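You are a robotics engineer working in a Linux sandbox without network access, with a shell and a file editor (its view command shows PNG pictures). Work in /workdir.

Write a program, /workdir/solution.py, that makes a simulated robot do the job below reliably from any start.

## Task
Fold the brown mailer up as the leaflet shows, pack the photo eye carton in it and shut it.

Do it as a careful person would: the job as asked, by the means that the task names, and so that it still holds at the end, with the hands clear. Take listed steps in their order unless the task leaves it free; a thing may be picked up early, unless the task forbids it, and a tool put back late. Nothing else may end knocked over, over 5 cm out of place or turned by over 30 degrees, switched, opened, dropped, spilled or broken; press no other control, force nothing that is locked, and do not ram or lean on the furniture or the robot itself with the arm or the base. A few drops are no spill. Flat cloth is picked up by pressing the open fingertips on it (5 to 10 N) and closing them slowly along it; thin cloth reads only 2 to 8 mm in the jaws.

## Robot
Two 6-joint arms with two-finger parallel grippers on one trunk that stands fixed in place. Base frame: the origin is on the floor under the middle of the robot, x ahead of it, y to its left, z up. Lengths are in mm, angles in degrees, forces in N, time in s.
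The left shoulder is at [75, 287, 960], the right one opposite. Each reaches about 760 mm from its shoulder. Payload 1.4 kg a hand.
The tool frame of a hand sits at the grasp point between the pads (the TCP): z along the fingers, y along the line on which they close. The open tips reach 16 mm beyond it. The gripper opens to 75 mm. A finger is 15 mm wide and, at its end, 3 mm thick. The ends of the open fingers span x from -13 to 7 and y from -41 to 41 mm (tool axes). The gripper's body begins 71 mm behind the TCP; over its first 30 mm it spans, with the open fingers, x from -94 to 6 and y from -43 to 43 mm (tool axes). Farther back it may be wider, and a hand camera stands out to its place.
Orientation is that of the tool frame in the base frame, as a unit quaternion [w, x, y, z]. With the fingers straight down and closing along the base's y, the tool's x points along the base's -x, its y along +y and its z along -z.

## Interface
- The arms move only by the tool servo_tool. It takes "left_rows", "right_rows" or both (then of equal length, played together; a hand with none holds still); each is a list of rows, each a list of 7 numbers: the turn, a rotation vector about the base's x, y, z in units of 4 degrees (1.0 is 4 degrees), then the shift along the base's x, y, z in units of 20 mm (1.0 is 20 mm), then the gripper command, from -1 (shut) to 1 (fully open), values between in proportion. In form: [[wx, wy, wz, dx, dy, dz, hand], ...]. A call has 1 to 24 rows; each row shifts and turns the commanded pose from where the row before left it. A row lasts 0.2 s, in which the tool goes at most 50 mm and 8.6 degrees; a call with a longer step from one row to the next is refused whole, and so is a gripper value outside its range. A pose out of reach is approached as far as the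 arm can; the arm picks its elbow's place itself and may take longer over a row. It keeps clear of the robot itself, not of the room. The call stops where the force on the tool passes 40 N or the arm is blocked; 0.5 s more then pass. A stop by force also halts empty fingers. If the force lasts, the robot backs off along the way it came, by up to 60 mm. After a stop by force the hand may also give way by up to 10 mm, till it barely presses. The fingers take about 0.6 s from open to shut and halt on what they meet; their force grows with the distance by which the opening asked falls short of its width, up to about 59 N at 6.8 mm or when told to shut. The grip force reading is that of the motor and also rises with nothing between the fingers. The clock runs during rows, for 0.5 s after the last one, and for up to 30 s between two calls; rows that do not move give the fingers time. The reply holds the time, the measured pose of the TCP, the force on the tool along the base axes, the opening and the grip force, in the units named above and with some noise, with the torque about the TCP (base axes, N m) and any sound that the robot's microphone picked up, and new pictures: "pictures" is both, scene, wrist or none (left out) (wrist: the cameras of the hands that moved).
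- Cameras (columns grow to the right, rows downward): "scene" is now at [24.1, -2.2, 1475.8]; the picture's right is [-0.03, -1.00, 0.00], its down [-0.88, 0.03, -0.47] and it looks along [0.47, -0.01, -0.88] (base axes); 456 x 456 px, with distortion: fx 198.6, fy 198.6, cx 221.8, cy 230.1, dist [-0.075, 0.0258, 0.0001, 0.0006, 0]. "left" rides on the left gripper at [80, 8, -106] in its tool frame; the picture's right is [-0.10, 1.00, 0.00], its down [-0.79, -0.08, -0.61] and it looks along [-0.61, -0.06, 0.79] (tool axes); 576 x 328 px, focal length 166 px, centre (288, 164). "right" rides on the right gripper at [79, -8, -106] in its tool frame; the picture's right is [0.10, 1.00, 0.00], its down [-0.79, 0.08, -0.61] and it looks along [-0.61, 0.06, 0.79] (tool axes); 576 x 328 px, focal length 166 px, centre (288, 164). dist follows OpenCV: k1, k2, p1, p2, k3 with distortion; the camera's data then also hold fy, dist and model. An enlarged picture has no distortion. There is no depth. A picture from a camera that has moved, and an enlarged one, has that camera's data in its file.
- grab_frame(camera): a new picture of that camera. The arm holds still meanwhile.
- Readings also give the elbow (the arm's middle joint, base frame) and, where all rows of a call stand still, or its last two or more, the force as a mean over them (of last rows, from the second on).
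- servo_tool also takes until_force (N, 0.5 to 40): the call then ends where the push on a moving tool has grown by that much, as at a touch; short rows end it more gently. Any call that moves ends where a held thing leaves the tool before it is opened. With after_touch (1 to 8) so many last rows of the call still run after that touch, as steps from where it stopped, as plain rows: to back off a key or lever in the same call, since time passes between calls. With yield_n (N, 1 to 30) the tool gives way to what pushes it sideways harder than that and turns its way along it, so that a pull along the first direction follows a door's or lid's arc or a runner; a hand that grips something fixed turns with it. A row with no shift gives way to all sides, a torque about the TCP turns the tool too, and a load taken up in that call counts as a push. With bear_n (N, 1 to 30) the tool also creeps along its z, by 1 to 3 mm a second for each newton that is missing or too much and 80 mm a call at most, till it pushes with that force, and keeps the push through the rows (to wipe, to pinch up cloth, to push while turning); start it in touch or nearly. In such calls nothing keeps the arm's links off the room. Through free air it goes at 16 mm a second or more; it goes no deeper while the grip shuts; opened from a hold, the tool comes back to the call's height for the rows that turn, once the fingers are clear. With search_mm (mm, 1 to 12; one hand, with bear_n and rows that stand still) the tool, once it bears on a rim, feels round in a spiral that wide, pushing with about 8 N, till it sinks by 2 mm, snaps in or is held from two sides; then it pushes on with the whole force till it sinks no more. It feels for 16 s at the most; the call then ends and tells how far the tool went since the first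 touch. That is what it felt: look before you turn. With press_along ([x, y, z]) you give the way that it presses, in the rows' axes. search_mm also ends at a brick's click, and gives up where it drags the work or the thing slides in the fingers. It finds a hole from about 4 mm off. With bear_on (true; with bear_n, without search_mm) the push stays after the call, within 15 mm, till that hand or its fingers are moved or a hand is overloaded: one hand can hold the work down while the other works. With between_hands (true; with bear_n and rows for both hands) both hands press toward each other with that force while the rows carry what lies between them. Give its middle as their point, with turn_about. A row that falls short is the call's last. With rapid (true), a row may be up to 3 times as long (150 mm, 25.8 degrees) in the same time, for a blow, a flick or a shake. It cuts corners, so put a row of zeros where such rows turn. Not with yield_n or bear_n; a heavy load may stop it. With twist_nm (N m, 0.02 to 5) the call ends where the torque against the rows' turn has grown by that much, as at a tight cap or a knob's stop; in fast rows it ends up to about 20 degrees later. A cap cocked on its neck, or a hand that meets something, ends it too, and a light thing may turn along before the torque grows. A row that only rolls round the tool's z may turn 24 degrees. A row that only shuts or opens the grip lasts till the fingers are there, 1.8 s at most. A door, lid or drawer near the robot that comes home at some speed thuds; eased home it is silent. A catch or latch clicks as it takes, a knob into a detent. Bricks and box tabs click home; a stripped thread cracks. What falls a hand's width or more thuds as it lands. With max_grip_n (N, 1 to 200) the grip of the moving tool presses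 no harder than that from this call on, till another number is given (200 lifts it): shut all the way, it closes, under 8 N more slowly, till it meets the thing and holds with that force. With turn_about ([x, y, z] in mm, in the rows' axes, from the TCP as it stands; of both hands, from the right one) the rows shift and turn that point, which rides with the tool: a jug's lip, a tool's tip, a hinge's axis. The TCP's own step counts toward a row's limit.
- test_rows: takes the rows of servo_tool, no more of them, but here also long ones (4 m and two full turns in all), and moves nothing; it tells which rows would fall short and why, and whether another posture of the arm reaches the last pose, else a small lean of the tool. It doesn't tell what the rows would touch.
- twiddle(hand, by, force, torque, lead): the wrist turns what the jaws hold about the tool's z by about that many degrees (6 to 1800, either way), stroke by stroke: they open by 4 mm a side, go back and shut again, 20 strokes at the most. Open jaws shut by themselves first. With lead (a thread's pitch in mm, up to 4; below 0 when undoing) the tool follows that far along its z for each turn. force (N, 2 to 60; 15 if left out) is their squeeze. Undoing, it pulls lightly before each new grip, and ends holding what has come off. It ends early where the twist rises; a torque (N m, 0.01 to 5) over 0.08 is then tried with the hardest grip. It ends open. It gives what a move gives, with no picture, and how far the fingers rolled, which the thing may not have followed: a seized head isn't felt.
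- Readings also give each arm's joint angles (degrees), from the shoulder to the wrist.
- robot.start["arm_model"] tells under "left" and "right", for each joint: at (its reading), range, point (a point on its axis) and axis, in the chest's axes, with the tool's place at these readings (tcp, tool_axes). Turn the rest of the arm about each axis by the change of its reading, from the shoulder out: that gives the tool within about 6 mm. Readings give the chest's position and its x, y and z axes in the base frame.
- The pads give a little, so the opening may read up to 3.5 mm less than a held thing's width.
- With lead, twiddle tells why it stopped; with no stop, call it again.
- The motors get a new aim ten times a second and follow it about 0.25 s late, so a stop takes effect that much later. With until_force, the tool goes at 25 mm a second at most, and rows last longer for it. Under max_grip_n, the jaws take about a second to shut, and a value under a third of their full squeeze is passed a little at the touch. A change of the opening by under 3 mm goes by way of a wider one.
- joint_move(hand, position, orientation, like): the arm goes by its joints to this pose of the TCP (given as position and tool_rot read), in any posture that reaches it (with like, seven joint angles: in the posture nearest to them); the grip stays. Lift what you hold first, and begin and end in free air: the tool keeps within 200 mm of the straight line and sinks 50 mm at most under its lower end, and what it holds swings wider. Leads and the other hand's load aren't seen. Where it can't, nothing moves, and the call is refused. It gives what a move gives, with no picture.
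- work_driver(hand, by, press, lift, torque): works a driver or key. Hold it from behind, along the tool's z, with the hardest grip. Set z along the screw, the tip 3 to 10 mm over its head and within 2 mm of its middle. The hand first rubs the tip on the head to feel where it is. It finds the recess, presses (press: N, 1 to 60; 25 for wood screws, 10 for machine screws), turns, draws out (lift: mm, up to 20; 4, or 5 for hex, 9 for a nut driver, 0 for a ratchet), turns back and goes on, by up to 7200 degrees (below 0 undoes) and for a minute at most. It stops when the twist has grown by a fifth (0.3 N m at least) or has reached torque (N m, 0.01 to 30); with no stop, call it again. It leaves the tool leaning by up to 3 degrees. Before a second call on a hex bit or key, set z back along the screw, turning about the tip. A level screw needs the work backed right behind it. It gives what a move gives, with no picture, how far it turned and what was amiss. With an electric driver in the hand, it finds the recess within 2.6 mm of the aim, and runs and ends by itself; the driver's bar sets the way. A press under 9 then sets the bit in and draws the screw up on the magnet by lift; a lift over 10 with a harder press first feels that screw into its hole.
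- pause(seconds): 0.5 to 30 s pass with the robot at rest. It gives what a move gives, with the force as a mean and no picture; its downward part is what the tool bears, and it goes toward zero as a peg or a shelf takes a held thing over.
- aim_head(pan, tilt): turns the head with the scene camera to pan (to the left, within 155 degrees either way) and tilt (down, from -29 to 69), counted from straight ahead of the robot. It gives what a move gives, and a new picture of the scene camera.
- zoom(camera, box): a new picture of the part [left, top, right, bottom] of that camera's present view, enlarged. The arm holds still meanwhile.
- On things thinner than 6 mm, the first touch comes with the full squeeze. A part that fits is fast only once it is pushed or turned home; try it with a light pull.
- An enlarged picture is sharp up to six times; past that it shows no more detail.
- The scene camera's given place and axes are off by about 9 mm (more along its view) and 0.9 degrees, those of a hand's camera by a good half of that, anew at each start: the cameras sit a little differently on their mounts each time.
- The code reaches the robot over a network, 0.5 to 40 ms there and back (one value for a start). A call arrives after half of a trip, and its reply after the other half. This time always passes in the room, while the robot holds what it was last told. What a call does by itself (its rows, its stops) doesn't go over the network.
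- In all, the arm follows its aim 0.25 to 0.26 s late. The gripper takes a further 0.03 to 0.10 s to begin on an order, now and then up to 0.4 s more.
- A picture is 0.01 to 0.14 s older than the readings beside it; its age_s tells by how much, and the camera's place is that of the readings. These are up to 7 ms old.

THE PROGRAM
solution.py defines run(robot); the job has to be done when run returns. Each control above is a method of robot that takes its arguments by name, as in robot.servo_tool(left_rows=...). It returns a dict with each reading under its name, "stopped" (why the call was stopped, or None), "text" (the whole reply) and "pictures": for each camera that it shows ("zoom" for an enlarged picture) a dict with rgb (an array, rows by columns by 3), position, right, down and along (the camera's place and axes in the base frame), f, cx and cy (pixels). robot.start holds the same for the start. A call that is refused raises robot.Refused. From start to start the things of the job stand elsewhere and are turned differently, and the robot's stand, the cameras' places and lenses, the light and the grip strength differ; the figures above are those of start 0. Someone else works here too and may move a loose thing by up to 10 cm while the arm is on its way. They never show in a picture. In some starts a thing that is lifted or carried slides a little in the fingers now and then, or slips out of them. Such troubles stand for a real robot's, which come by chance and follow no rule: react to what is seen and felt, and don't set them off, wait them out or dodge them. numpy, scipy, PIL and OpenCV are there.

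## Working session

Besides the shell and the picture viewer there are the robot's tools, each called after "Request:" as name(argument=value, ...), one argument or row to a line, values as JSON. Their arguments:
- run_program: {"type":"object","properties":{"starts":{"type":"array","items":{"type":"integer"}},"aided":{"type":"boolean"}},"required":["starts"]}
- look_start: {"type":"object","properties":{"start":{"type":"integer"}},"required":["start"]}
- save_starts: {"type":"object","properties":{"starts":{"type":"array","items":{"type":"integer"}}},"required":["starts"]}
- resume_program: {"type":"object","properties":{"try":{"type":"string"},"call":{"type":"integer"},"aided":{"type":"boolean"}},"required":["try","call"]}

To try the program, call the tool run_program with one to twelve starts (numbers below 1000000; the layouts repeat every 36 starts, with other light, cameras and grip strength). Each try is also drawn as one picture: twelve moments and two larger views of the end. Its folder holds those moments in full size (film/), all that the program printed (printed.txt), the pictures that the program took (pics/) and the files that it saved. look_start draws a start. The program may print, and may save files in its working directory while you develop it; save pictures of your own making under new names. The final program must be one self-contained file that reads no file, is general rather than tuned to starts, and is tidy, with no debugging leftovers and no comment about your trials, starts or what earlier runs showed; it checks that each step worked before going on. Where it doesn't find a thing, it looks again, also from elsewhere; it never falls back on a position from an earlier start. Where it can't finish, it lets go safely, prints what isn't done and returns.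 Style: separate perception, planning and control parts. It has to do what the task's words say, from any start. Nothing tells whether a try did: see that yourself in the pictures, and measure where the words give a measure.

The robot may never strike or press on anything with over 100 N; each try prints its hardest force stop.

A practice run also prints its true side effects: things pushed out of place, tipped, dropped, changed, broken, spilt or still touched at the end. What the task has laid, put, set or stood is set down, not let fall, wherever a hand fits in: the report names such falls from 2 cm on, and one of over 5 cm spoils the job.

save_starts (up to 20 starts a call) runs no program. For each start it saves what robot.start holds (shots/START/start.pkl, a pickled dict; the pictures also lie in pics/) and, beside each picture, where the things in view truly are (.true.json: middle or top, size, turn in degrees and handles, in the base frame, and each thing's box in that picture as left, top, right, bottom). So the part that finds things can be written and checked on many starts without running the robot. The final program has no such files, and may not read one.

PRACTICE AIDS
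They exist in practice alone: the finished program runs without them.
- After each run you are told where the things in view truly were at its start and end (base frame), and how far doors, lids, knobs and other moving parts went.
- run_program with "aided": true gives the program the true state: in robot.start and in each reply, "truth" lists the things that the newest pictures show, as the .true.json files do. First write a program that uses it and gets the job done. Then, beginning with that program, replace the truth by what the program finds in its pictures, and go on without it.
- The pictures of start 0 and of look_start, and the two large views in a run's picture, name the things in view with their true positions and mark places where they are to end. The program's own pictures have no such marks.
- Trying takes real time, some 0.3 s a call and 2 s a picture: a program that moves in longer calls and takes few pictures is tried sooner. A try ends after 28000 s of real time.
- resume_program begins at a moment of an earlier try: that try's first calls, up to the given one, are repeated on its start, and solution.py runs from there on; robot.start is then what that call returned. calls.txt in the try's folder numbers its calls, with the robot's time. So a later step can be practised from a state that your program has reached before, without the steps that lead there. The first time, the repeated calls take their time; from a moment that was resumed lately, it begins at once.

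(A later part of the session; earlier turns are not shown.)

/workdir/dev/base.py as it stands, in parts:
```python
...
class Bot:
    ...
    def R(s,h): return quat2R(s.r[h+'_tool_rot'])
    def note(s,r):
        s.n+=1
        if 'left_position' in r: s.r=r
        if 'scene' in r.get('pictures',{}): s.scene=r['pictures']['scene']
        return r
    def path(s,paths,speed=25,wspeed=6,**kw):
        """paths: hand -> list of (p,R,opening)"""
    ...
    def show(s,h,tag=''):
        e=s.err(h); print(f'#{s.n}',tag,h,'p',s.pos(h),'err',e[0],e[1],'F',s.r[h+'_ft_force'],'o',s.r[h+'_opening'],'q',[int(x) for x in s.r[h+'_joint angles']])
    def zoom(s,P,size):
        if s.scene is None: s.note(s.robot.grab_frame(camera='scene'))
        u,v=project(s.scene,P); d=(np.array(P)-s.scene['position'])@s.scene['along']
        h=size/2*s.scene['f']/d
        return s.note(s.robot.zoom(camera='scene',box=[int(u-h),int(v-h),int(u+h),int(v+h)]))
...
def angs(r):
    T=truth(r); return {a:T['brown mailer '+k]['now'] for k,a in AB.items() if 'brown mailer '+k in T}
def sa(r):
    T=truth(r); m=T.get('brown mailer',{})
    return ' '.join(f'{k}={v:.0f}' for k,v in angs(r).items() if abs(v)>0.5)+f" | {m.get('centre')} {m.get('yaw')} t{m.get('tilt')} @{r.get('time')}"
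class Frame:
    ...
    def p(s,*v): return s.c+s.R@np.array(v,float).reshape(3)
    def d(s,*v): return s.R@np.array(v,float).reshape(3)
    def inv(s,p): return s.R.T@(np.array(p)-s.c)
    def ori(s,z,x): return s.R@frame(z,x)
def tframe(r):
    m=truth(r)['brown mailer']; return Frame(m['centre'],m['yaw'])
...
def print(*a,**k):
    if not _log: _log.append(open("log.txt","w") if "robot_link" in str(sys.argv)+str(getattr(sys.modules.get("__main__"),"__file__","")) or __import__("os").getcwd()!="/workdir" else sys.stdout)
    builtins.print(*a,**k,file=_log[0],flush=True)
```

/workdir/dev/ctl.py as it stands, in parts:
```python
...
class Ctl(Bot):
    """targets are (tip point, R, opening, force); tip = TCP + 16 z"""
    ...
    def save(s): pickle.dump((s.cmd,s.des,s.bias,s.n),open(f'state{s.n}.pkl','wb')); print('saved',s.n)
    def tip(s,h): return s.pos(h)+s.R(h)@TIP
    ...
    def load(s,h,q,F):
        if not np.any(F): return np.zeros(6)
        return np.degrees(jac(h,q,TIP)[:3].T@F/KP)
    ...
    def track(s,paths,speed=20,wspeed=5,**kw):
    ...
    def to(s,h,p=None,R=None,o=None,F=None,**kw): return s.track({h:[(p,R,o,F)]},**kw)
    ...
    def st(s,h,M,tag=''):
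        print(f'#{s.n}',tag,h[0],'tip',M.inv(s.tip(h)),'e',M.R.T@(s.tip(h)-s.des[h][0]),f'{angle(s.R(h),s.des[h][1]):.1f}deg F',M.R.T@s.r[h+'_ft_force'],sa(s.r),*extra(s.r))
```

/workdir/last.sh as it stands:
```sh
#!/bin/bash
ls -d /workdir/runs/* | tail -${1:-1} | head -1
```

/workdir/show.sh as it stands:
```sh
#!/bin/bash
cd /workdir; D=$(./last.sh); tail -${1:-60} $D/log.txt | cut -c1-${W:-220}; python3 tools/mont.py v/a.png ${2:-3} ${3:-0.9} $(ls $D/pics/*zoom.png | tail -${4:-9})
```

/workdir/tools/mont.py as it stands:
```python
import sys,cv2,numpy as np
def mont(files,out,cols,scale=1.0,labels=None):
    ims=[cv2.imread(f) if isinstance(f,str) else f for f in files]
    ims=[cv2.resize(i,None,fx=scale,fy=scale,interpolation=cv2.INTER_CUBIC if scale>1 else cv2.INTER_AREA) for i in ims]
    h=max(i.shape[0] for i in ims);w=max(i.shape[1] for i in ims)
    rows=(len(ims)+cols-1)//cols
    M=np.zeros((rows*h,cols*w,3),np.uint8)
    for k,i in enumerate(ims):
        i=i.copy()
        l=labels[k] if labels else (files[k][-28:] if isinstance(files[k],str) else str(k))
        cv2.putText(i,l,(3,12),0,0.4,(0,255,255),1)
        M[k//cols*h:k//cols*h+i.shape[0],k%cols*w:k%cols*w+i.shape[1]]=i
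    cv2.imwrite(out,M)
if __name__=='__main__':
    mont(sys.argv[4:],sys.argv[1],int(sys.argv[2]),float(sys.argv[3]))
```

```bash
/workdir/show.sh 60 2
```

```text
#2  l tip [-29.5  -1.3  11. ] e [ 0.5 -1.3  8. ] 0.2deg F [-0.9 -0.7  5.9]  | [393.0, -56.0, 731.0] -69.0 t0 @5.6
#2  r tip [183.3   0.3  13.9] e [-0.8  0.3  0.7] 0.3deg F [-0.3 -0.1  3.7]  | [393.0, -56.0, 731.0] -69.0 t0 @5.6
#3  l tip [-30.7  -2.    9.4] e [-0.7 -2.   6.4] 0.4deg F [-1.1 -0.6  9.3]  | [393.0, -56.0, 731.0] -69.0 t0 @6.6
#4  r tip [174.2   1.3  13.3] e [8.1 1.3 0.2] 1.4deg F [ 4.3  5.3 -0.2]  | [393.0, -56.0, 731.0] -69.0 t0 @8.3
#5  r tip [172.5   1.5  12.9] e [14.4  1.5 -0.3] 2.0deg F [6.  5.9 0.2]  | [393.0, -56.0, 731.0] -69.0 t0 @9.4
#6  r tip [171.6   3.2  12.1] e [21.4  3.2 -1. ] 3.4deg F [7.4 5.6 0.3]  | [393.0, -56.0, 731.0] -69.0 t0 @10.7
#7  r tip [170.7   4.   11. ] e [28.6  4.  -2.1] 4.7deg F [ 8.2  5.2 -0.9]  | [393.0, -56.0, 731.0] -69.0 t0 @11.9
saved 7
#9  r tip [170.7   3.2  13.3] e [28.5  3.2 -7.8] 4.9deg F [ 5.7 -0.  -2. ] Ro=1 | [393.0, -56.0, 731.0] -69.0 t0 @13.0
#10  r tip [147.   -1.3  21.2] e [ 4.9 -1.3 -4.9] 1.4deg F [ 0.3  2.5 -2.5] Rt=1 Ri=1 | [393.0, -56.0, 731.0] -69.0 t0 @14.0
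#11  r tip [143.3  -2.3  28. ] e [ 1.2 -2.3 -3.1] 0.5deg F [-1.  -0.4 -1.3] Rt=1 Ri=1 | [393.0, -56.0, 731.0] -69.0 t0 @14.9
#12  r tip [142.1  -3.5  37.5] e [ 2.  -3.5 -3.6] 0.7deg F [ 0.5  0.8 -2.7] Rt=1 Ri=1 | [393.0, -56.0, 731.0] -69.0 t0 @16.1
#14  r tip [137.7  -4.5  46.1] e [ 0.5 -4.5 -5. ] 0.9deg F [ 1.5  0.2 -1.9] Rt=1 Ri=1 | [393.0, -56.0, 731.0] -69.0 t0 @17.3
#15  r tip [123.3  -3.3  51.4] e [ 1.1 -3.3 -4.7] 0.8deg F [ 1.3  6.2 -1.1] Rt=1 Ri=1 | [393.0, -56.0, 731.0] -69.0 t0 @18.6
#16  r tip [103.2  -2.7  51.2] e [ 1.1 -2.7 -4.9] 0.8deg F [ 2.   6.3 -1.6] Rt=1 Ri=1 | [393.0, -56.0, 731.0] -69.0 t0 @20.4
#17  r tip [84.  -3.4 50.3] e [ 1.9 -3.4 -5.8] 0.9deg F [ 1.7  4.4 -1.2] Rt=1 Ri=1 | [393.0, -56.0, 731.0] -69.0 t0 @21.9
#19  r tip [102.6  -2.7  54.2] e [ 0.4 -2.7 -1.9] 0.6deg F [-2.  -6.2  0.1] Rt=1 Ri=1 | [393.0, -56.0, 731.0] -69.0 t0 @23.6
#20  r tip [169.4  -1.4  57.5] e [-2.8 -1.4  1.3] 0.3deg F [-3.3 -7.3  0.1] Rt=1 Ri=1 | [393.0, -56.0, 731.0] -69.0 t0 @27.8
Rt=1 Ri=1 | [393.0, -56.0, 731.0] -69.0 t0 @None
Rt=1 Ri=1 | [393.0, -56.0, 731.0] -69.0 t0 @None
Rt=1 | [393.0, -56.0, 731.0] -69.0 t0 @None
```

View /workdir/v/a.png

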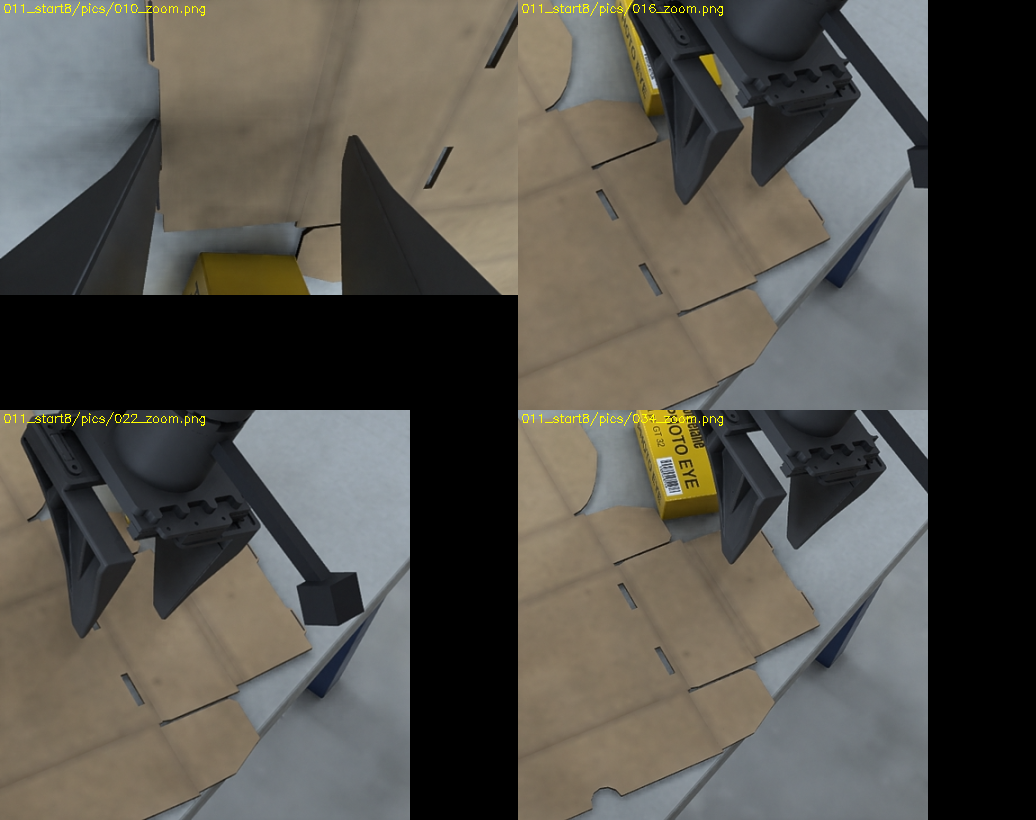

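```bash
cd /workdir; cat > solution.py <<'E'
import sys; sys.path.insert(0,'/workdir/dev')
from ctl import *
def run(robot):
    b=Ctl(robot); M=tframe(robot.start)
    RL=M.ori([0.35,0,-1],[0,-1,0])
    b.track({'left':[(M.p(-30,0,60),RL,0)]})
    b.track({'left':[(M.p(-30,0,8),RL,0)]},speed=8)
    b.to('left',F=[0,0,-18]);b.st('left',M)
    for tilt,F in ((8,8),(25,8),(45,8),(8,13),(25,13)):
        print('tilt',tilt,'F',F)
        RR=M.ori([-np.sin(np.radians(tilt)),0,-np.cos(np.radians(tilt))],[0,-1,0])
        o=75; c=RR@[0,o/2,0]
        b.to('right',M.p(212,0,40)+c,RR,o,[0,0,0])
        b.to('right',M.p(212,0,2)+c,speed=8)
        z0=M.inv(b.tip('right')-c)[2]
        b.to('right',M.p(200,0,1)+c,speed=3)
        b.to('right',F=M.d(-F,0,0),pictures='wrist');b.st('right',M)
        print('finger',M.inv(b.tip('right')-b.R('right')@[0,o/2,0]))
        b.note(robot.zoom(camera='right',box=[188,104,288,160]))
        for z in (5,9,13,17,22):
            r=b.to('right',M.p(200,0,z)+c,speed=4,pictures='wrist')
            print(z,'finger',M.inv(b.tip('right')-b.R('right')@[0,o/2,0]),M.R.T@r['right_ft_force'],{k:v for k,v in angs(r).items() if k in('Ro','Rt','Ri')})
            if M.inv(b.tip('right')-b.R('right')@[0,o/2,0])[0]<185: break
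        b.to('right',F=[0,0,0])
        if angs(b.r).get('Ro',0)>3: break
        b.to('right',M.p(200,0,40)+c)
    b.save()
E
```

```text
(no output)
```

Request:
run_program(
  starts=[8],
  aided=true,
)

```text
start 8: the program ran to its end; ended at 65 s after 63 calls; force stops 0; side effects: mailer is still touched; picture: runs/012_start8/film.png
truly, at the start (base frame, mm): brown mailer middle [393.0, -56.0, 731.0], turned -69.0 degrees; photo eye carton middle [570.0, -178.0, 743.0], turned -173.0 degrees; brown mailer inside top [397.0, -54.0, 733.0], turned -69.0 degrees; brown mailer right front ear middle [358.0, -192.0, 731.0], turned to -0.0 degrees (shut 90.0, open 0.0); brown mailer left front ear middle [276.0, 21.0, 731.0], turned to -0.0 degrees (shut 90.0, open 0.0); brown mailer left wall top middle [339.0, 84.0, 731.0], turned to 0.0 degrees (shut 90.0, open 0.0); brown mailer left outer wall middle [350.0, 56.0, 731.0], turned to -0.0 degrees (shut 90.0, open 0.0); brown mailer left inner wall middle [328.0, 111.0, 731.0], turned to 0.0 degrees (shut 90.0, open 0.0); brown mailer right outer wall middle [437.0, -168.0, 731.0], turned to -0.0 degrees (shut 90.0, open 0.0); brown mailer right wall top middle [447.0, -196.0, 731.0], turned to 0.0 degrees (shut 90.0, open 0.0); brown mailer front wall middle [316.0, -86.0, 731.0], turned to 0.0 degrees (shut 90.0, open 0.0); brown mailer right inner wall middle [458.0, -223.0, 731.0], turned to 0.0 degrees (shut 90.0, open 0.0); brown mailer left back ear middle [428.0, 81.0, 731.0], turned to 0.0 degrees (shut 90.0, open 0.0); brown mailer right back ear middle [511.0, -133.0, 731.0], turned to -0.0 degrees (shut 90.0, open 0.0); brown mailer back wall middle [471.0, -26.0,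 731.0], turned to -0.0 degrees (shut 90.0, open 0.0); brown mailer left lid wing middle [511.0, 98.0, 731.0], turned to 0.0 degrees (shut 90.0, open 0.0)
truly, at the end (base frame, mm): brown mailer middle [389.0, -46.0, 731.0], turned -70.0 degrees; photo eye carton middle [570.0, -178.0, 743.0], turned -173.0 degrees; brown mailer inside top [393.0, -45.0, 733.0], turned -70.0 degrees; brown mailer right inner wall middle [451.0, -214.0, 732.0], turned to 0.3 degrees (shut 90.0, open 0.0); brown mailer right wall top middle [441.0, -187.0, 732.0], turned to 0.2 degrees (shut 90.0, open 0.0); brown mailer left outer wall middle [348.0, 66.0, 732.0], turned to 0.8 degrees (shut 90.0, open 0.0); brown mailer right outer wall middle [431.0, -159.0, 732.0], turned to 0.3 degrees (shut 90.0, open 0.0); brown mailer back wall middle [467.0, -17.0, 732.0], turned to 0.1 degrees (shut 90.0, open 0.0); brown mailer left back ear middle [426.0, 90.0, 732.0], turned to 0.0 degrees (shut 90.0, open 0.0); brown mailer left wall top middle [337.0, 94.0, 732.0], turned to -0.0 degrees (shut 90.0, open 0.0); brown mailer front wall middle [312.0, -75.0, 732.0], turned to 0.2 degrees (shut 90.0, open 0.0); brown mailer left front ear middle [273.0, 33.0, 732.0], turned to 0.0 degrees (shut 90.0, open 0.0); brown mailer right back ear middle [506.0, -125.0, 732.0], turned to 0.0 degrees (shut 90.0, open 0.0); brown mailer right front ear middle [352.0, -182.0, 732.0], turned to 0.0 degrees (shut 90.0, open 0.0); brown mailer left inner wall middle [327.0, 122.0, 733.0], turned to -0.0 degrees (shut 90.0, open 0.0); brown mailer lid middle [544.0, 11.0, 732.0], turned to -0.0 degrees (shut 90.0, open 0.0)
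truly, parts that move: brown mailer right front ear turns from 90 (shut) to 0 (open) degrees: -0 at the start, -0 to -0 on the way, 0 at the end; brown mailer left front ear turns from 90 (shut) to 0 (open) degrees: -0 at the start, -0 to -0 on the way, 0 at the end; brown mailer left wall top turns from 90 (shut) to 0 (open) degrees: 0 at the start, 0 to 0 on the way, -0 at the end; brown mailer left outer wall turns from 90 (shut) to 0 (open) degrees: -0 at the start, -0 to 0.8 on the way, 0.8 at the end; brown mailer left inner wall turns from 90 (shut) to 0 (open) degrees: 0 at the start, 0 to 0 on the way, -0 at the end; brown mailer right outer wall turns from 90 (shut) to 0 (open) degrees: -0 at the start, -0 to 4 on the way, 0.3 at the end; brown mailer right wall top turns from 90 (shut) to 0 (open) degrees: 0 at the start, 0 to 10.8 on the way, 0.2 at the end; brown mailer front wall turns from 90 (shut) to 0 (open) degrees: 0 at the start, 0 to 0.2 on the way, 0.2 at the end
```

```bash
/workdir/show.sh 60 2
```

```text
#3  l tip [-33.7  -4.8   7. ] e [-3.7 -4.8 -1. ] 1.3deg F [ 0.9 -0.7 16.9]  | [393.0, -56.0, 731.0] -69.0 t0 @6.0
tilt 8 F 8
#7  r tip [162.6  -1.2   5.8] e [-0.3 -1.2 -0.5] 0.4deg F [ 7.3  2.2 -0.6]  | [393.0, -56.0, 731.0] -69.0 t0 @12.6
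finger [199.7  -1.3   0.5]
5 finger [199.5  -1.4   0.7] [ 8.2  4.6 -3.1] {'Ro': 0.0, 'Rt': -0.0, 'Ri': -0.0}
9 finger [199.6  -1.3   5.3] [ 7.3  0.4 -2.5] {'Ro': 2.1, 'Rt': 0.4, 'Ri': 0.1}
13 finger [199.4  -1.2   9.1] [ 7.6  0.4 -1.5] {'Ro': 2.5, 'Rt': 2.1, 'Ri': 1.7}
17 finger [199.   -1.4  13.2] [ 7.1  0.2 -2.5] {'Ro': 3.0, 'Rt': 3.6, 'Ri': 3.2}
22 finger [159.6  -5.5  18.6] [ 0.8  3.4 -2.9] {'Ro': 0.3, 'Rt': 0.5, 'Ri': 0.7}
tilt 25 F 8
#19  r tip [164.8  -0.4  20.1] e [-1.2 -0.4  3.2] 0.7deg F [8.4 2.3 2.1] Ri=1 | [393.0, -56.0, 731.0] -69.0 t0 @23.8
finger [198.6  -0.7   3.9]
5 finger [198.3  -0.7   4. ] [ 9.3  6.6 -0.3] {'Ro': 0.3, 'Rt': 0.5, 'Ri': 0.6}
9 finger [198.4  -0.4   4.4] [ 6.3 -0.5 -3.5] {'Ro': 0.3, 'Rt': 0.5, 'Ri': 0.6}
13 finger [198.4  -0.5   9.2] [ 6.7 -0.6 -1.7] {'Ro': 2.6, 'Rt': 1.0, 'Ri': 0.6}
17 finger [198.   -0.1  14.4] [ 6.7 -0.  -1.5] {'Ro': 3.2, 'Rt': 3.2, 'Ri': 2.8}
22 finger [197.2  -0.6  19. ] [ 6.4  0.5 -2.2] {'Ro': 4.0, 'Rt': 4.8, 'Ri': 4.4}
tilt 45 F 8
#31  r tip [172.    1.4  34.6] e [-1.5  1.4  7.1] 0.3deg F [ 5.  -1.1  2.1]  | [393.0, -55.0, 731.0] -69.0 t0 @34.9
finger [198.4   1.3   8. ]
5 finger [198.4   1.1   8.1] [7.9 1.7 1.2] {'Ro': 0.0, 'Rt': 0.2, 'Ri': 0.5}
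9 finger [198.2   0.8   8.4] [10.4  6.7 -1.1] {'Ro': 0.0, 'Rt': 0.2, 'Ri': 0.5}
13 finger [198.   -0.6   8.7] [10.3  7.  -3. ] {'Ro': 0.0, 'Rt': 0.2, 'Ri': 0.5}
17 finger [198.2   0.1  13.9] [ 4.8  1.5 -2.4] {'Ro': 1.7, 'Rt': 1.4, 'Ri': 1.2}
22 finger [197.5  -0.2  18.2] [ 7.3  1.7 -1.8] {'Ro': 2.4, 'Rt': 3.2, 'Ri': 3.0}
tilt 8 F 13
#43  r tip [159.2  -3.    6.5] e [-3.7 -3.   0.3] 1.0deg F [11.2 -0.8 -0.2] Rt=1 Ri=1 | [392.0, -54.0, 731.0] -69.0 t0 @47.3
finger [196.2  -3.1   0.7]
5 finger [191.9  -3.1   1.6] [10.2 -1.1 -1.4] {'Ro': 0.8, 'Rt': 0.8, 'Ri': 0.7}
9 finger [191.3  -3.2   5.6] [10.1  2.4 -2. ] {'Ro': 2.7, 'Rt': 0.9, 'Ri': 0.7}
13 finger [190.9  -3.5  11. ] [10.   0.8 -2.2] {'Ro': 2.8, 'Rt': 3.7, 'Ri': 3.3}
17 finger [190.3  -3.2  14.3] [ 8.9  0.3 -1.2] {'Ro': 2.8, 'Rt': 5.5, 'Ri': 5.1}
22 finger [187.4  -3.4  22.7] [9.2 2.5 0.3] {'Ro': 2.4, 'Rt': 10.8, 'Ri': 10.5}
tilt 25 F 13
#55  r tip [156.3   0.3  21.1] e [-9.7  0.3  4.3] 1.7deg F [ 8.8  0.4 -0.2] Lo=1 | [391.0, -48.0, 731.0] -69.0 t0 @59.4
finger [189.9   0.3   4.3]
5 finger [189.8   0.2   4.4] [ 8.6  3.5 -1.4] {'Ro': 0.1, 'Rt': 0.2, 'Ri': 0.3}
9 finger [189.5  -0.8   6. ] [10.   2.1 -2.4] {'Ro': 0.5, 'Rt': 0.2, 'Ri': 0.3}
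13 finger [186.8  -4.3  11.6] [ 8.5  0.4 -3.1] {'Ro': 0.4, 'Rt': 2.2, 'Ri': 2.2}
17 finger [186.3  -4.7  14.8] [10.7  5.1 -1.6] {'Ro': 0.4, 'Rt': 3.8, 'Ri': 3.9}
22 finger [184.   -4.6  24.2] [ 8.6  0.7 -0.8] {'Ro': 0.4, 'Rt': 8.8, 'Ri': 9.0}
saved 63
```

View /workdir/v/a.png

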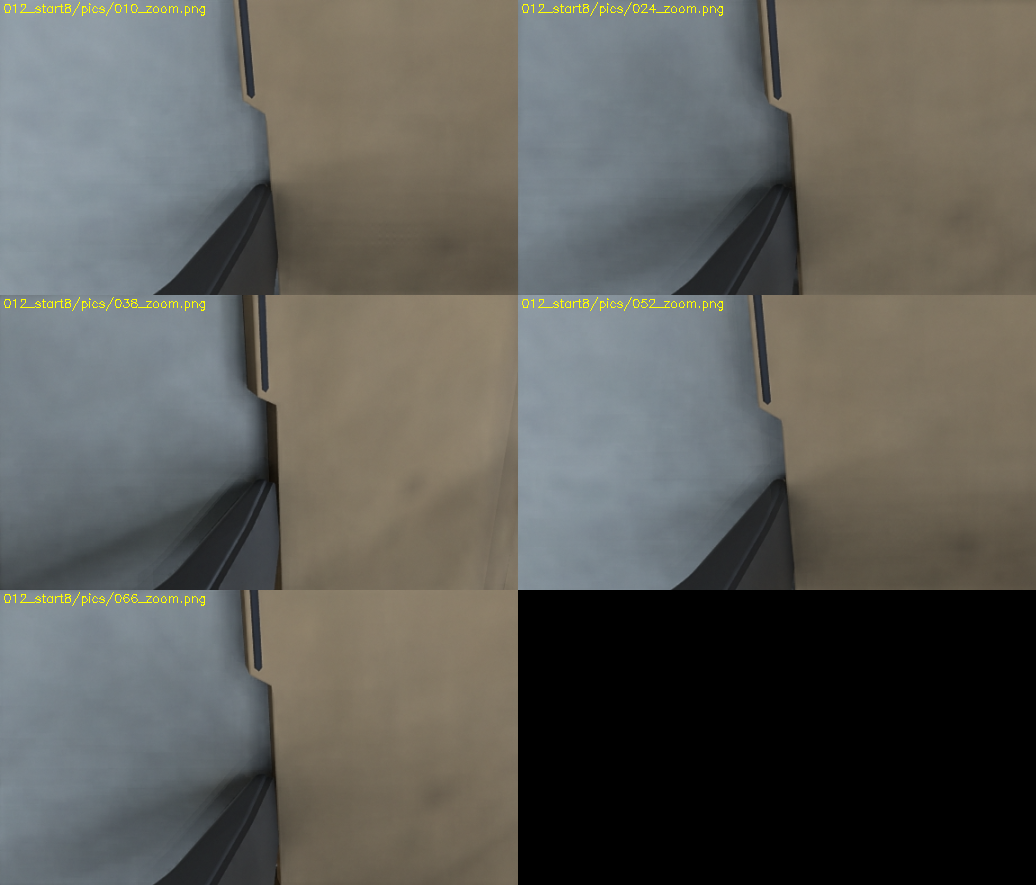

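```bash
cd /workdir
cat > solution.py <<'E'
import sys; sys.path.insert(0,'/workdir/dev')
from ctl import *
def sd(a): return np.sin(np.radians(a))
def cd(a): return np.cos(np.radians(a))
def run(robot):
    b=Ctl(robot); M=tframe(robot.start)
    RL=M.ori([0.6,0,-1],[0,-1,0])
    b.track({'left':[(M.p(-60,0,60),RL,0)]})
    b.track({'left':[(M.p(-60,0,8),RL,0)]},speed=8)
    b.to('left',F=[0,0,-18]);b.st('left',M)
    def rep(t):
        r=b.r;print(t,'finger',M.inv(b.tip('right')-b.R('right')@[0,r['right_opening']/2,0]),M.R.T@r['right_ft_force'],sa(r))
    tilt=40;F=7
    RR=M.ori([-sd(tilt),0,-cd(tilt)],[0,-1,0])
    o=75; c=RR@[0,o/2,0]
    b.to('right',M.p(212,0,40)+c,RR,o,[0,0,0])
    b.to('right',M.p(212,0,2)+c,speed=8)
    b.to('right',M.p(200,0,1)+c,speed=3)
    b.to('right',F=M.d(-F,0,0),pictures='wrist');rep('push')
    for x,z,F in ((200,15,7),(198,25,6),(195,35,5),(190,42,4),(180,45,3),(165,45,2),(150,40,1),(135,35,1)):
        r=b.to('right',M.p(x,0,z)+c,F=M.d(-F,0,0),speed=4,pictures='wrist');rep((x,z))
        if x in(190,150): b.zoom(M.p(150,0,30),250)
    b.save()
    b.to('right',M.p(215,0,40)+c,F=[0,0,0],pictures='wrist');rep('released')
    for t in (2,10):
        b.note(robot.pause(seconds=t)); print(sa(b.note(robot.grab_frame(camera='right'))))
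    b.save()
    b.zoom(M.p(150,0,30),250)
E
```

```text
(no output)
```

Request:
run_program(
  starts=[8],
  aided=true,
)

```text
start 8: the program ran to its end; ended at 37 s after 23 calls; force stops 0; side effects: mailer is still touched; picture: runs/013_start8/film.png
truly, at the start (base frame, mm): brown mailer middle [393.0, -56.0, 731.0], turned -69.0 degrees; photo eye carton middle [570.0, -178.0, 743.0], turned -173.0 degrees; brown mailer inside top [397.0, -54.0, 733.0], turned -69.0 degrees; brown mailer right front ear middle [358.0, -192.0, 731.0], turned to -0.0 degrees (shut 90.0, open 0.0); brown mailer left front ear middle [276.0, 21.0, 731.0], turned to -0.0 degrees (shut 90.0, open 0.0); brown mailer left wall top middle [339.0, 84.0, 731.0], turned to 0.0 degrees (shut 90.0, open 0.0); brown mailer left outer wall middle [350.0, 56.0, 731.0], turned to -0.0 degrees (shut 90.0, open 0.0); brown mailer left inner wall middle [328.0, 111.0, 731.0], turned to 0.0 degrees (shut 90.0, open 0.0); brown mailer right outer wall middle [437.0, -168.0, 731.0], turned to -0.0 degrees (shut 90.0, open 0.0); brown mailer right wall top middle [447.0, -196.0, 731.0], turned to 0.0 degrees (shut 90.0, open 0.0); brown mailer front wall middle [316.0, -86.0, 731.0], turned to 0.0 degrees (shut 90.0, open 0.0); brown mailer right inner wall middle [458.0, -223.0, 731.0], turned to 0.0 degrees (shut 90.0, open 0.0); brown mailer left back ear middle [428.0, 81.0, 731.0], turned to 0.0 degrees (shut 90.0, open 0.0); brown mailer right back ear middle [511.0, -133.0, 731.0], turned to -0.0 degrees (shut 90.0, open 0.0); brown mailer back wall middle [471.0, -26.0, 731.0], turned to -0.0 degrees (shut 90.0, open 0.0); brown mailer left lid wing middle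 [511.0, 98.0, 731.0], turned to 0.0 degrees (shut 90.0, open 0.0)
truly, at the end (base frame, mm): brown mailer middle [394.0, -57.0, 731.0], turned -69.0 degrees; photo eye carton middle [570.0, -179.0, 743.0], turned -172.0 degrees; brown mailer inside top [398.0, -56.0, 733.0], turned -69.0 degrees; brown mailer left outer wall middle [351.0, 54.0, 731.0], turned to 0.0 degrees (shut 90.0, open 0.0); brown mailer left wall top middle [340.0, 82.0, 732.0], turned to -0.0 degrees (shut 90.0, open 0.0); brown mailer right inner wall middle [459.0, -224.0, 732.0], turned to -0.1 degrees (shut 90.0, open 0.0); brown mailer left back ear middle [429.0, 79.0, 731.0], turned to 0.0 degrees (shut 90.0, open 0.0); brown mailer right wall top middle [448.0, -197.0, 732.0], turned to -0.1 degrees (shut 90.0, open 0.0); brown mailer left front ear middle [276.0, 20.0, 732.0], turned to 0.0 degrees (shut 90.0, open 0.0); brown mailer left inner wall middle [329.0, 110.0, 732.0], turned to -0.0 degrees (shut 90.0, open 0.0); brown mailer right outer wall middle [438.0, -169.0, 732.0], turned to 0.1 degrees (shut 90.0, open 0.0); brown mailer back wall middle [472.0, -27.0, 731.0], turned to 0.0 degrees (shut 90.0, open 0.0); brown mailer front wall middle [317.0, -87.0, 732.0], turned to 0.0 degrees (shut 90.0, open 0.0); brown mailer right front ear middle [360.0, -194.0, 732.0], turned to -0.0 degrees (shut 90.0, open 0.0); brown mailer right back ear middle [512.0, -135.0, 732.0], turned to 0.4 degrees (shut 90.0, open 0.0); brown mailer left lid wing middle [512.0, 97.0, 731.0], turned to 0.0 degrees (shut 90.0, open 0.0)
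truly, parts that move: brown mailer right front ear turns from 90 (shut) to 0 (open) degrees: -0 at the start, -0 to -0 on the way, -0 at the end; brown mailer left front ear turns from 90 (shut) to 0 (open) degrees: -0 at the start, -0 to -0 on the way, 0 at the end; brown mailer left wall top turns from 90 (shut) to 0 (open) degrees: 0 at the start, 0 to 0 on the way, -0 at the end; brown mailer left outer wall turns from 90 (shut) to 0 (open) degrees: -0 at the start, -0 to -0 on the way, 0 at the end; brown mailer left inner wall turns from 90 (shut) to 0 (open) degrees: 0 at the start, 0 to 0 on the way, -0 at the end; brown mailer right outer wall turns from 90 (shut) to 0 (open) degrees: -0 at the start, -0 to 0.1 on the way, 0.1 at the end; brown mailer right wall top turns from 90 (shut) to 0 (open) degrees: 0 at the start, -0.1 to 0 on the way, -0.1 at the end; brown mailer front wall turns from 90 (shut) to 0 (open) degrees: 0 at the start, 0 to 0 on the way, 0 at the end
```

```bash
/workdir/show.sh 60 3
```

```text
#3  l tip [-63.2  -5.2   8.9] e [-3.2 -5.2  0.9] 1.6deg F [ 0.1 -0.7 18.3]  | [394.0, -58.0, 731.0] -69.0 t0 @5.8
push finger [200.5   0.8   7.5] [ 5.3 -3.   1.8]  | [394.0, -57.0, 731.0] -69.0 t0 @12.2
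(200, 15) finger [168.9  -5.1  22.3] [ 1.6  3.4 -1.7]  | [394.0, -57.0, 731.0] -69.0 t0 @13.6
(198, 25) finger [167.5  -6.8  28.8] [ 2.8  5.1 -1.9]  | [394.0, -57.0, 731.0] -69.0 t0 @14.7
(195, 35) finger [168.1  -4.3  37.8] [ 4.7  6.9 -2. ]  | [394.0, -57.0, 731.0] -69.0 t0 @15.9
(190, 42) finger [167.5  -6.1  45.7] [ 4.1  5.3 -2.4]  | [394.0, -57.0, 731.0] -69.0 t0 @17.0
(180, 45) finger [161.2  -3.1  45.8] [ 3.9  7.9 -2.1]  | [394.0, -57.0, 731.0] -69.0 t0 @18.4
(165, 45) finger [152.6  -3.5  44.3] [ 3.6  6.3 -2.1]  | [394.0, -57.0, 731.0] -69.0 t0 @19.8
(150, 40) finger [142.1  -3.3  37.9] [ 3.   5.8 -2.2]  | [394.0, -57.0, 731.0] -69.0 t0 @21.1
(135, 35) finger [129.1  -4.1  32.7] [ 3.3  6.1 -1.6]  | [394.0, -57.0, 731.0] -69.0 t0 @22.5
saved 17
released finger [215.5   3.6  40.7] [-3.7 -6.7  1.6]  | [394.0, -57.0, 731.0] -69.0 t0 @24.1
 | [394.0, -57.0, 731.0] -69.0 t0 @None
 | [394.0, -57.0, 731.0] -69.0 t0 @None
saved 22
```

View /workdir/v/a.png

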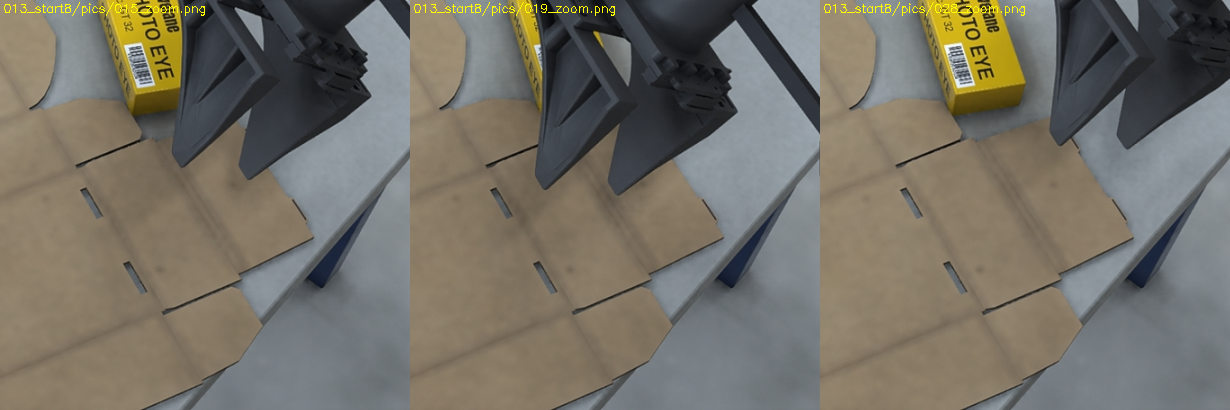

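```bash
cd /workdir; cat >> dev/ctl.py <<'E'
def sd(a): return np.sin(np.radians(a))
def cd(a): return np.cos(np.radians(a))
E
cat > solution.py <<'E'
import sys; sys.path.insert(0,'/workdir/dev')
from ctl import *
def run(robot):
    b=Ctl(robot); M=tframe(robot.start)
    RL=M.ori([0.6,0,-1],[0,-1,0])
    b.track({'left':[(M.p(-60,0,60),RL,0)]})
    b.track({'left':[(M.p(-60,0,8),RL,0)]},speed=8)
    b.to('left',F=[0,0,-22]);b.st('left',M)
    def rep(t):
        r=b.r;print(t,'finger',M.inv(b.tip('right')-b.R('right')@[0,r['right_opening']/2,0]),M.R.T@r['right_ft_force'],sa(r))
    def go(x,z,tilt,Fx,Fz=0,o=75,**kw):
        RR=M.ori([-sd(tilt),0,-cd(tilt)],[0,-1,0])
        b.to('right',M.p(x,-10,z)+RR@[0,o/2,0],RR,o,M.d(-Fx,0,Fz),**kw)
    go(210,40,15,0);go(210,1,15,0,speed=8);go(200,0,15,0,speed=3);go(200,0,15,9,-2,pictures='wrist');rep('push')
    for x,z,t,F in ((200,18,15,9),(198,28,25,8),(195,36,35,7),(190,42,45,6),(180,45,50,4),(165,45,50,2),(150,40,50,1),(135,35,50,1)):
        go(x,z,t,F,speed=5,pictures='wrist');rep((x,z))
        if x in(190,150): b.zoom(M.p(150,0,30),250)
    b.save()
    go(215,40,50,0,pictures='wrist');rep('released')
    for t in (2,10):
        b.note(robot.pause(seconds=t)); print(sa(b.note(robot.grab_frame(camera='right'))))
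    b.save()
    b.zoom(M.p(150,0,30),250)
E
```

```text
(no output)
```

Request:
run_program(
  starts=[8],
  aided=true,
)

```text
start 8: the program ran to its end; ended at 38 s after 23 calls; force stops 0; side effects: mailer is still touched; picture: runs/014_start8/film.png
truly, at the start (base frame, mm): brown mailer middle [393.0, -56.0, 731.0], turned -69.0 degrees; photo eye carton middle [570.0, -178.0, 743.0], turned -173.0 degrees; brown mailer inside top [397.0, -54.0, 733.0], turned -69.0 degrees; brown mailer right front ear middle [358.0, -192.0, 731.0], turned to -0.0 degrees (shut 90.0, open 0.0); brown mailer left front ear middle [276.0, 21.0, 731.0], turned to -0.0 degrees (shut 90.0, open 0.0); brown mailer left wall top middle [339.0, 84.0, 731.0], turned to 0.0 degrees (shut 90.0, open 0.0); brown mailer left outer wall middle [350.0, 56.0, 731.0], turned to -0.0 degrees (shut 90.0, open 0.0); brown mailer left inner wall middle [328.0, 111.0, 731.0], turned to 0.0 degrees (shut 90.0, open 0.0); brown mailer right outer wall middle [437.0, -168.0, 731.0], turned to -0.0 degrees (shut 90.0, open 0.0); brown mailer right wall top middle [447.0, -196.0, 731.0], turned to 0.0 degrees (shut 90.0, open 0.0); brown mailer front wall middle [316.0, -86.0, 731.0], turned to 0.0 degrees (shut 90.0, open 0.0); brown mailer right inner wall middle [458.0, -223.0, 731.0], turned to 0.0 degrees (shut 90.0, open 0.0); brown mailer left back ear middle [428.0, 81.0, 731.0], turned to 0.0 degrees (shut 90.0, open 0.0); brown mailer right back ear middle [511.0, -133.0, 731.0], turned to -0.0 degrees (shut 90.0, open 0.0); brown mailer back wall middle [471.0, -26.0, 731.0], turned to -0.0 degrees (shut 90.0, open 0.0); brown mailer left lid wing middle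 [511.0, 98.0, 731.0], turned to 0.0 degrees (shut 90.0, open 0.0)
truly, at the end (base frame, mm): brown mailer middle [393.0, -56.0, 731.0], turned -69.0 degrees; photo eye carton middle [570.0, -178.0, 743.0], turned -173.0 degrees; brown mailer inside top [397.0, -55.0, 733.0], turned -69.0 degrees; brown mailer left outer wall middle [350.0, 56.0, 731.0], turned to 0.0 degrees (shut 90.0, open 0.0); brown mailer right inner wall middle [458.0, -223.0, 733.0], turned to 1.0 degrees (shut 90.0, open 0.0); brown mailer left wall top middle [339.0, 83.0, 732.0], turned to -0.0 degrees (shut 90.0, open 0.0); brown mailer left back ear middle [428.0, 80.0, 731.0], turned to 0.0 degrees (shut 90.0, open 0.0); brown mailer right wall top middle [448.0, -196.0, 732.0], turned to 0.9 degrees (shut 90.0, open 0.0); brown mailer left front ear middle [276.0, 21.0, 732.0], turned to 0.0 degrees (shut 90.0, open 0.0); brown mailer left inner wall middle [329.0, 111.0, 732.0], turned to -0.0 degrees (shut 90.0, open 0.0); brown mailer right outer wall middle [437.0, -168.0, 732.0], turned to 0.3 degrees (shut 90.0, open 0.0); brown mailer back wall middle [471.0, -26.0, 731.0], turned to 0.0 degrees (shut 90.0, open 0.0); brown mailer front wall middle [316.0, -86.0, 732.0], turned to 0.0 degrees (shut 90.0, open 0.0); brown mailer right back ear middle [511.0, -134.0, 732.0], turned to 0.0 degrees (shut 90.0, open 0.0); brown mailer right front ear middle [359.0, -193.0, 732.0], turned to -0.0 degrees (shut 90.0, open 0.0); brown mailer left lid wing middle [511.0, 98.0, 731.0], turned to 0.0 degrees (shut 90.0, open 0.0)
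truly, parts that move: brown mailer right front ear turns from 90 (shut) to 0 (open) degrees: -0 at the start, -0 to -0 on the way, -0 at the end; brown mailer left front ear turns from 90 (shut) to 0 (open) degrees: -0 at the start, -0 to -0 on the way, 0 at the end; brown mailer left wall top turns from 90 (shut) to 0 (open) degrees: 0 at the start, 0 to 0 on the way, -0 at the end; brown mailer left outer wall turns from 90 (shut) to 0 (open) degrees: -0 at the start, -0 to -0 on the way, 0 at the end; brown mailer left inner wall turns from 90 (shut) to 0 (open) degrees: 0 at the start, 0 to 0 on the way, -0 at the end; brown mailer right outer wall turns from 90 (shut) to 0 (open) degrees: -0 at the start, -0 to 0.4 on the way, 0.3 at the end; brown mailer right wall top turns from 90 (shut) to 0 (open) degrees: 0 at the start, 0 to 0.9 on the way, 0.9 at the end; brown mailer front wall turns from 90 (shut) to 0 (open) degrees: 0 at the start, 0 to 0 on the way, 0 at the end
```

```bash
/workdir/show.sh 60 3
```

```text
#3  l tip [-65.2  -7.9   6.7] e [-5.2 -7.9 -1.3] 2.1deg F [-0.6 -1.6 22.5]  | [393.0, -56.0, 731.0] -69.0 t0 @6.2
push finger [199.7 -12.1   1.3] [8.4 2.8 1.9]  | [393.0, -56.0, 731.0] -69.0 t0 @12.7
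(200, 18) finger [171.2 -15.3  17.2] [ 0.9  1.8 -1.8] Rt=1 Ri=1 | [393.0, -56.0, 731.0] -69.0 t0 @14.1
(198, 28) finger [156.1 -18.   33.9] [-3.  -6.5  1.2] Rt=1 Ri=1 | [393.0, -56.0, 731.0] -69.0 t0 @15.4
(195, 36) finger [161.6 -16.   42.8] [-2.3 -5.9  1. ] Rt=1 Ri=1 | [393.0, -56.0, 731.0] -69.0 t0 @16.6
(190, 42) finger [164.7 -12.8  48.8] [-3.9 -7.3  0.2] Rt=1 Ri=1 | [393.0, -56.0, 731.0] -69.0 t0 @17.7
(180, 45) finger [165.  -12.8  48.9] [-4.6 -6.3  0.5] Rt=1 Ri=1 | [393.0, -56.0, 731.0] -69.0 t0 @18.7
(165, 45) finger [156.  -14.6  45.1] [ 4.2  6.4 -2.4] Rt=1 Ri=1 | [393.0, -56.0, 731.0] -69.0 t0 @20.1
(150, 40) finger [145.  -13.5  38. ] [ 4.6  5.4 -2.1] Rt=1 Ri=1 | [393.0, -56.0, 731.0] -69.0 t0 @21.5
(135, 35) finger [131.5 -14.7  32. ] [ 3.8  5.9 -2.8] Rt=1 Ri=1 | [393.0, -56.0, 731.0] -69.0 t0 @22.9
saved 17
IK! right [ -4.5  70.8  48.2  88.2  46.3 -36.6] -0.18599463284391504
IK! right [ -6.2  74.4  40.9  93.3  47.  -38.6] -5.321906089038123
released finger [227.6  14.8  30.3] [-4.  -6.1  1.1] Rt=1 Ri=1 | [393.0, -56.0, 731.0] -69.0 t0 @24.4
Rt=1 Ri=1 | [393.0, -56.0, 731.0] -69.0 t0 @None
Rt=1 Ri=1 | [393.0, -56.0, 731.0] -69.0 t0 @None
saved 22
```

View /workdir/v/a.png

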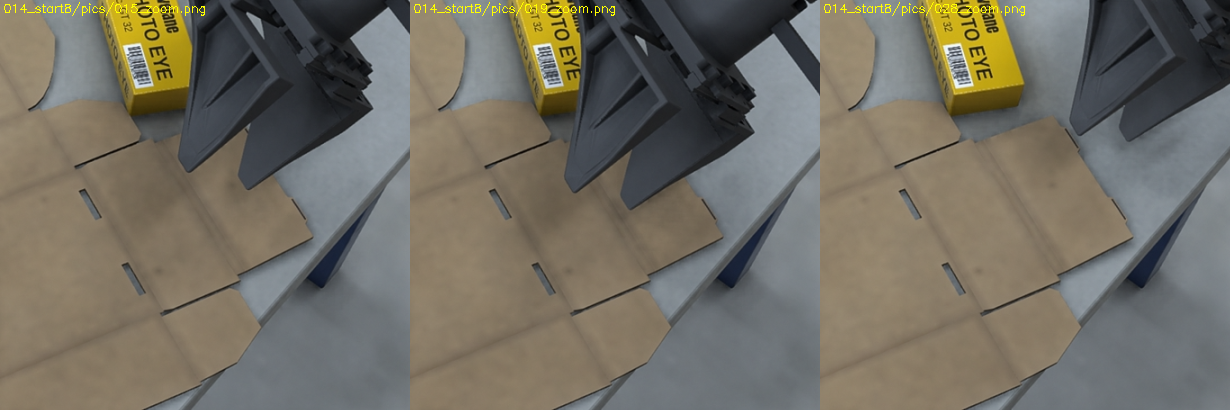

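```bash
cd /workdir; cat >> dev/ctl.py <<'E'
def resume(robot,run,n):
    import glob
    return Ctl(robot,pickle.load(open(glob.glob(f'/workdir/runs/{run}*/state{n}.pkl')[0],'rb')))
E
cat > solution.py <<'E'
import sys; sys.path.insert(0,'/workdir/dev')
from ctl import *
def run(robot):
    b=Ctl(robot); M=tframe(robot.start)
    RL=M.ori([0.6,0,-1],[0,-1,0])
    b.track({'left':[(M.p(-60,0,60),RL,0)]})
    b.track({'left':[(M.p(-60,0,8),RL,0)]},speed=8)
    b.to('left',F=[0,0,-22]);b.st('left',M)
    def fin(): return M.inv(b.tip('right')-b.R('right')@[0,b.r['right_opening']/2,0])
    def rep(t):
        r=b.r;print(t,'finger',fin(),M.R.T@r['right_ft_force'],{k:v for k,v in angs(r).items() if k in('Ro','Rt','Ri')})
    def go(x,z,tilt,Fx,Fz=0,o=75,**kw):
        RR=M.ori([-sd(tilt),0,-cd(tilt)],[0,-1,0])
        b.to('right',M.p(x,-10,z)+RR@[0,o/2,0],RR,o,M.d(-Fx,0,Fz),**kw)
    for t0 in (20,8,20,30):
        go(210,30,t0,0);go(210,1,t0,0,speed=8);go(200,0,t0,0,speed=3);go(200,0,t0,9,0,pictures='wrist');rep('push')
        ok=True
        for z in (4,8,12,16,20,24,28):
            go(200,z,t0,9,speed=4,pictures='wrist');rep((z))
            if fin()[0]<182: ok=False;break
        if ok: break
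        go(200,30,t0,0)
    b.save()
    for x,z,t,F in ((196,32,30,7),(195,36,35,6),(190,42,45,5),(180,45,45,4),(165,45,45,2),(150,40,45,1),(135,35,45,1)):
        go(x,z,t,F,speed=3,wspeed=2,pictures='wrist');rep((x,z))
        if x in(190,150): b.zoom(M.p(150,0,30),250)
    b.save()
    go(205,40,40,0,pictures='wrist');rep('released')
    for t in (2,10):
        b.note(robot.pause(seconds=t)); print(sa(b.note(robot.grab_frame(camera='right'))))
    b.save()
    b.zoom(M.p(150,0,30),250)
E
```

```text
(no output)
```

Request:
run_program(
  starts=[8],
  aided=true,
)

```text
start 8: the program ran to its end; ended at 54 s after 38 calls; force stops 0; side effects: mailer is still touched; picture: runs/015_start8/film.png
truly, at the start (base frame, mm): brown mailer middle [393.0, -56.0, 731.0], turned -69.0 degrees; photo eye carton middle [570.0, -178.0, 743.0], turned -173.0 degrees; brown mailer inside top [397.0, -54.0, 733.0], turned -69.0 degrees; brown mailer right front ear middle [358.0, -192.0, 731.0], turned to -0.0 degrees (shut 90.0, open 0.0); brown mailer left front ear middle [276.0, 21.0, 731.0], turned to -0.0 degrees (shut 90.0, open 0.0); brown mailer left wall top middle [339.0, 84.0, 731.0], turned to 0.0 degrees (shut 90.0, open 0.0); brown mailer left outer wall middle [350.0, 56.0, 731.0], turned to -0.0 degrees (shut 90.0, open 0.0); brown mailer left inner wall middle [328.0, 111.0, 731.0], turned to 0.0 degrees (shut 90.0, open 0.0); brown mailer right outer wall middle [437.0, -168.0, 731.0], turned to -0.0 degrees (shut 90.0, open 0.0); brown mailer right wall top middle [447.0, -196.0, 731.0], turned to 0.0 degrees (shut 90.0, open 0.0); brown mailer front wall middle [316.0, -86.0, 731.0], turned to 0.0 degrees (shut 90.0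, open 0.0); brown mailer right inner wall middle [458.0, -223.0, 731.0], turned to 0.0 degrees (shut 90.0, open 0.0); brown mailer left back ear middle [428.0, 81.0, 731.0], turned to 0.0 degrees (shut 90.0, open 0.0); brown mailer right back ear middle [511.0, -133.0, 731.0], turned to -0.0 degrees (shut 90.0, open 0.0); brown mailer back wall middle [471.0, -26.0, 731.0], turned to -0.0 degrees (shut 90.0, open 0.0); brown mailer left lid wing middle [511.0, 98.0, 731.0], turned to 0.0 degrees (shut 90.0, open 0.0)
truly, at the end (base frame, mm): brown mailer middle [393.0, -56.0, 731.0], turned -69.0 degrees; photo eye carton middle [570.0, -178.0, 743.0], turned -173.0 degrees; brown mailer inside top [397.0, -54.0, 733.0], turned -69.0 degrees; brown mailer left outer wall middle [350.0, 56.0, 732.0], turned to 0.1 degrees (shut 90.0, open 0.0); brown mailer right inner wall middle [457.0, -221.0, 748.0], turned to 1.1 degrees (shut 90.0, open 0.0); brown mailer left wall top middle [339.0, 84.0, 732.0], turned to -0.0 degrees (shut 90.0, open 0.0); brown mailer right wall top middle [447.0, -195.0, 739.0], turned to 11.2 degrees (shut 90.0, open 0.0); brown mailer left back ear middle [428.0, 80.0, 732.0], turned to 0.1 degrees (shut 90.0, open 0.0); brown mailer right outer wall middle [436.0, -168.0, 735.0], turned to 6.7 degrees (shut 90.0, open 0.0); brown mailer left front ear middle [276.0, 22.0, 732.0], turned to 0.1 degrees (shut 90.0, open 0.0); brown mailer left inner wall middle [329.0, 111.0, 732.0], turned to -0.0 degrees (shut 90.0, open 0.0); brown mailer back wall middle [471.0, -26.0, 731.0], turned to 0.0 degrees (shut 90.0, open 0.0); brown mailer front wall middle [316.0, -86.0, 732.0], turned to 0.0 degrees (shut 90.0, open 0.0); brown mailer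 right front ear middle [358.0, -192.0, 732.0], turned to -0.0 degrees (shut 90.0, open 0.0); brown mailer right back ear middle [510.0, -134.0, 732.0], turned to 0.2 degrees (shut 90.0, open 0.0); brown mailer left lid wing middle [511.0, 98.0, 732.0], turned to 0.1 degrees (shut 90.0, open 0.0)
truly, parts that move: brown mailer right front ear turns from 90 (shut) to 0 (open) degrees: -0 at the start, -0 to -0 on the way, -0 at the end; brown mailer left front ear turns from 90 (shut) to 0 (open) degrees: -0 at the start, -0 to 0.1 on the way, 0.1 at the end; brown mailer left wall top turns from 90 (shut) to 0 (open) degrees: 0 at the start, 0 to 0 on the way, -0 at the end; brown mailer left outer wall turns from 90 (shut) to 0 (open) degrees: -0 at the start, -0 to 0.1 on the way, 0.1 at the end; brown mailer left inner wall turns from 90 (shut) to 0 (open) degrees: 0 at the start, 0 to 0 on the way, -0 at the end; brown mailer right outer wall turns from 90 (shut) to 0 (open) degrees: -0 at the start, -0 to 20.7 on the way, 6.7 at the end; brown mailer right wall top turns from 90 (shut) to 0 (open) degrees: 0 at the start, 0 to 24.8 on the way, 11.2 at the end; brown mailer front wall turns from 90 (shut) to 0 (open) degrees: 0 at the start, 0 to 0 on the way, 0 at the end
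```

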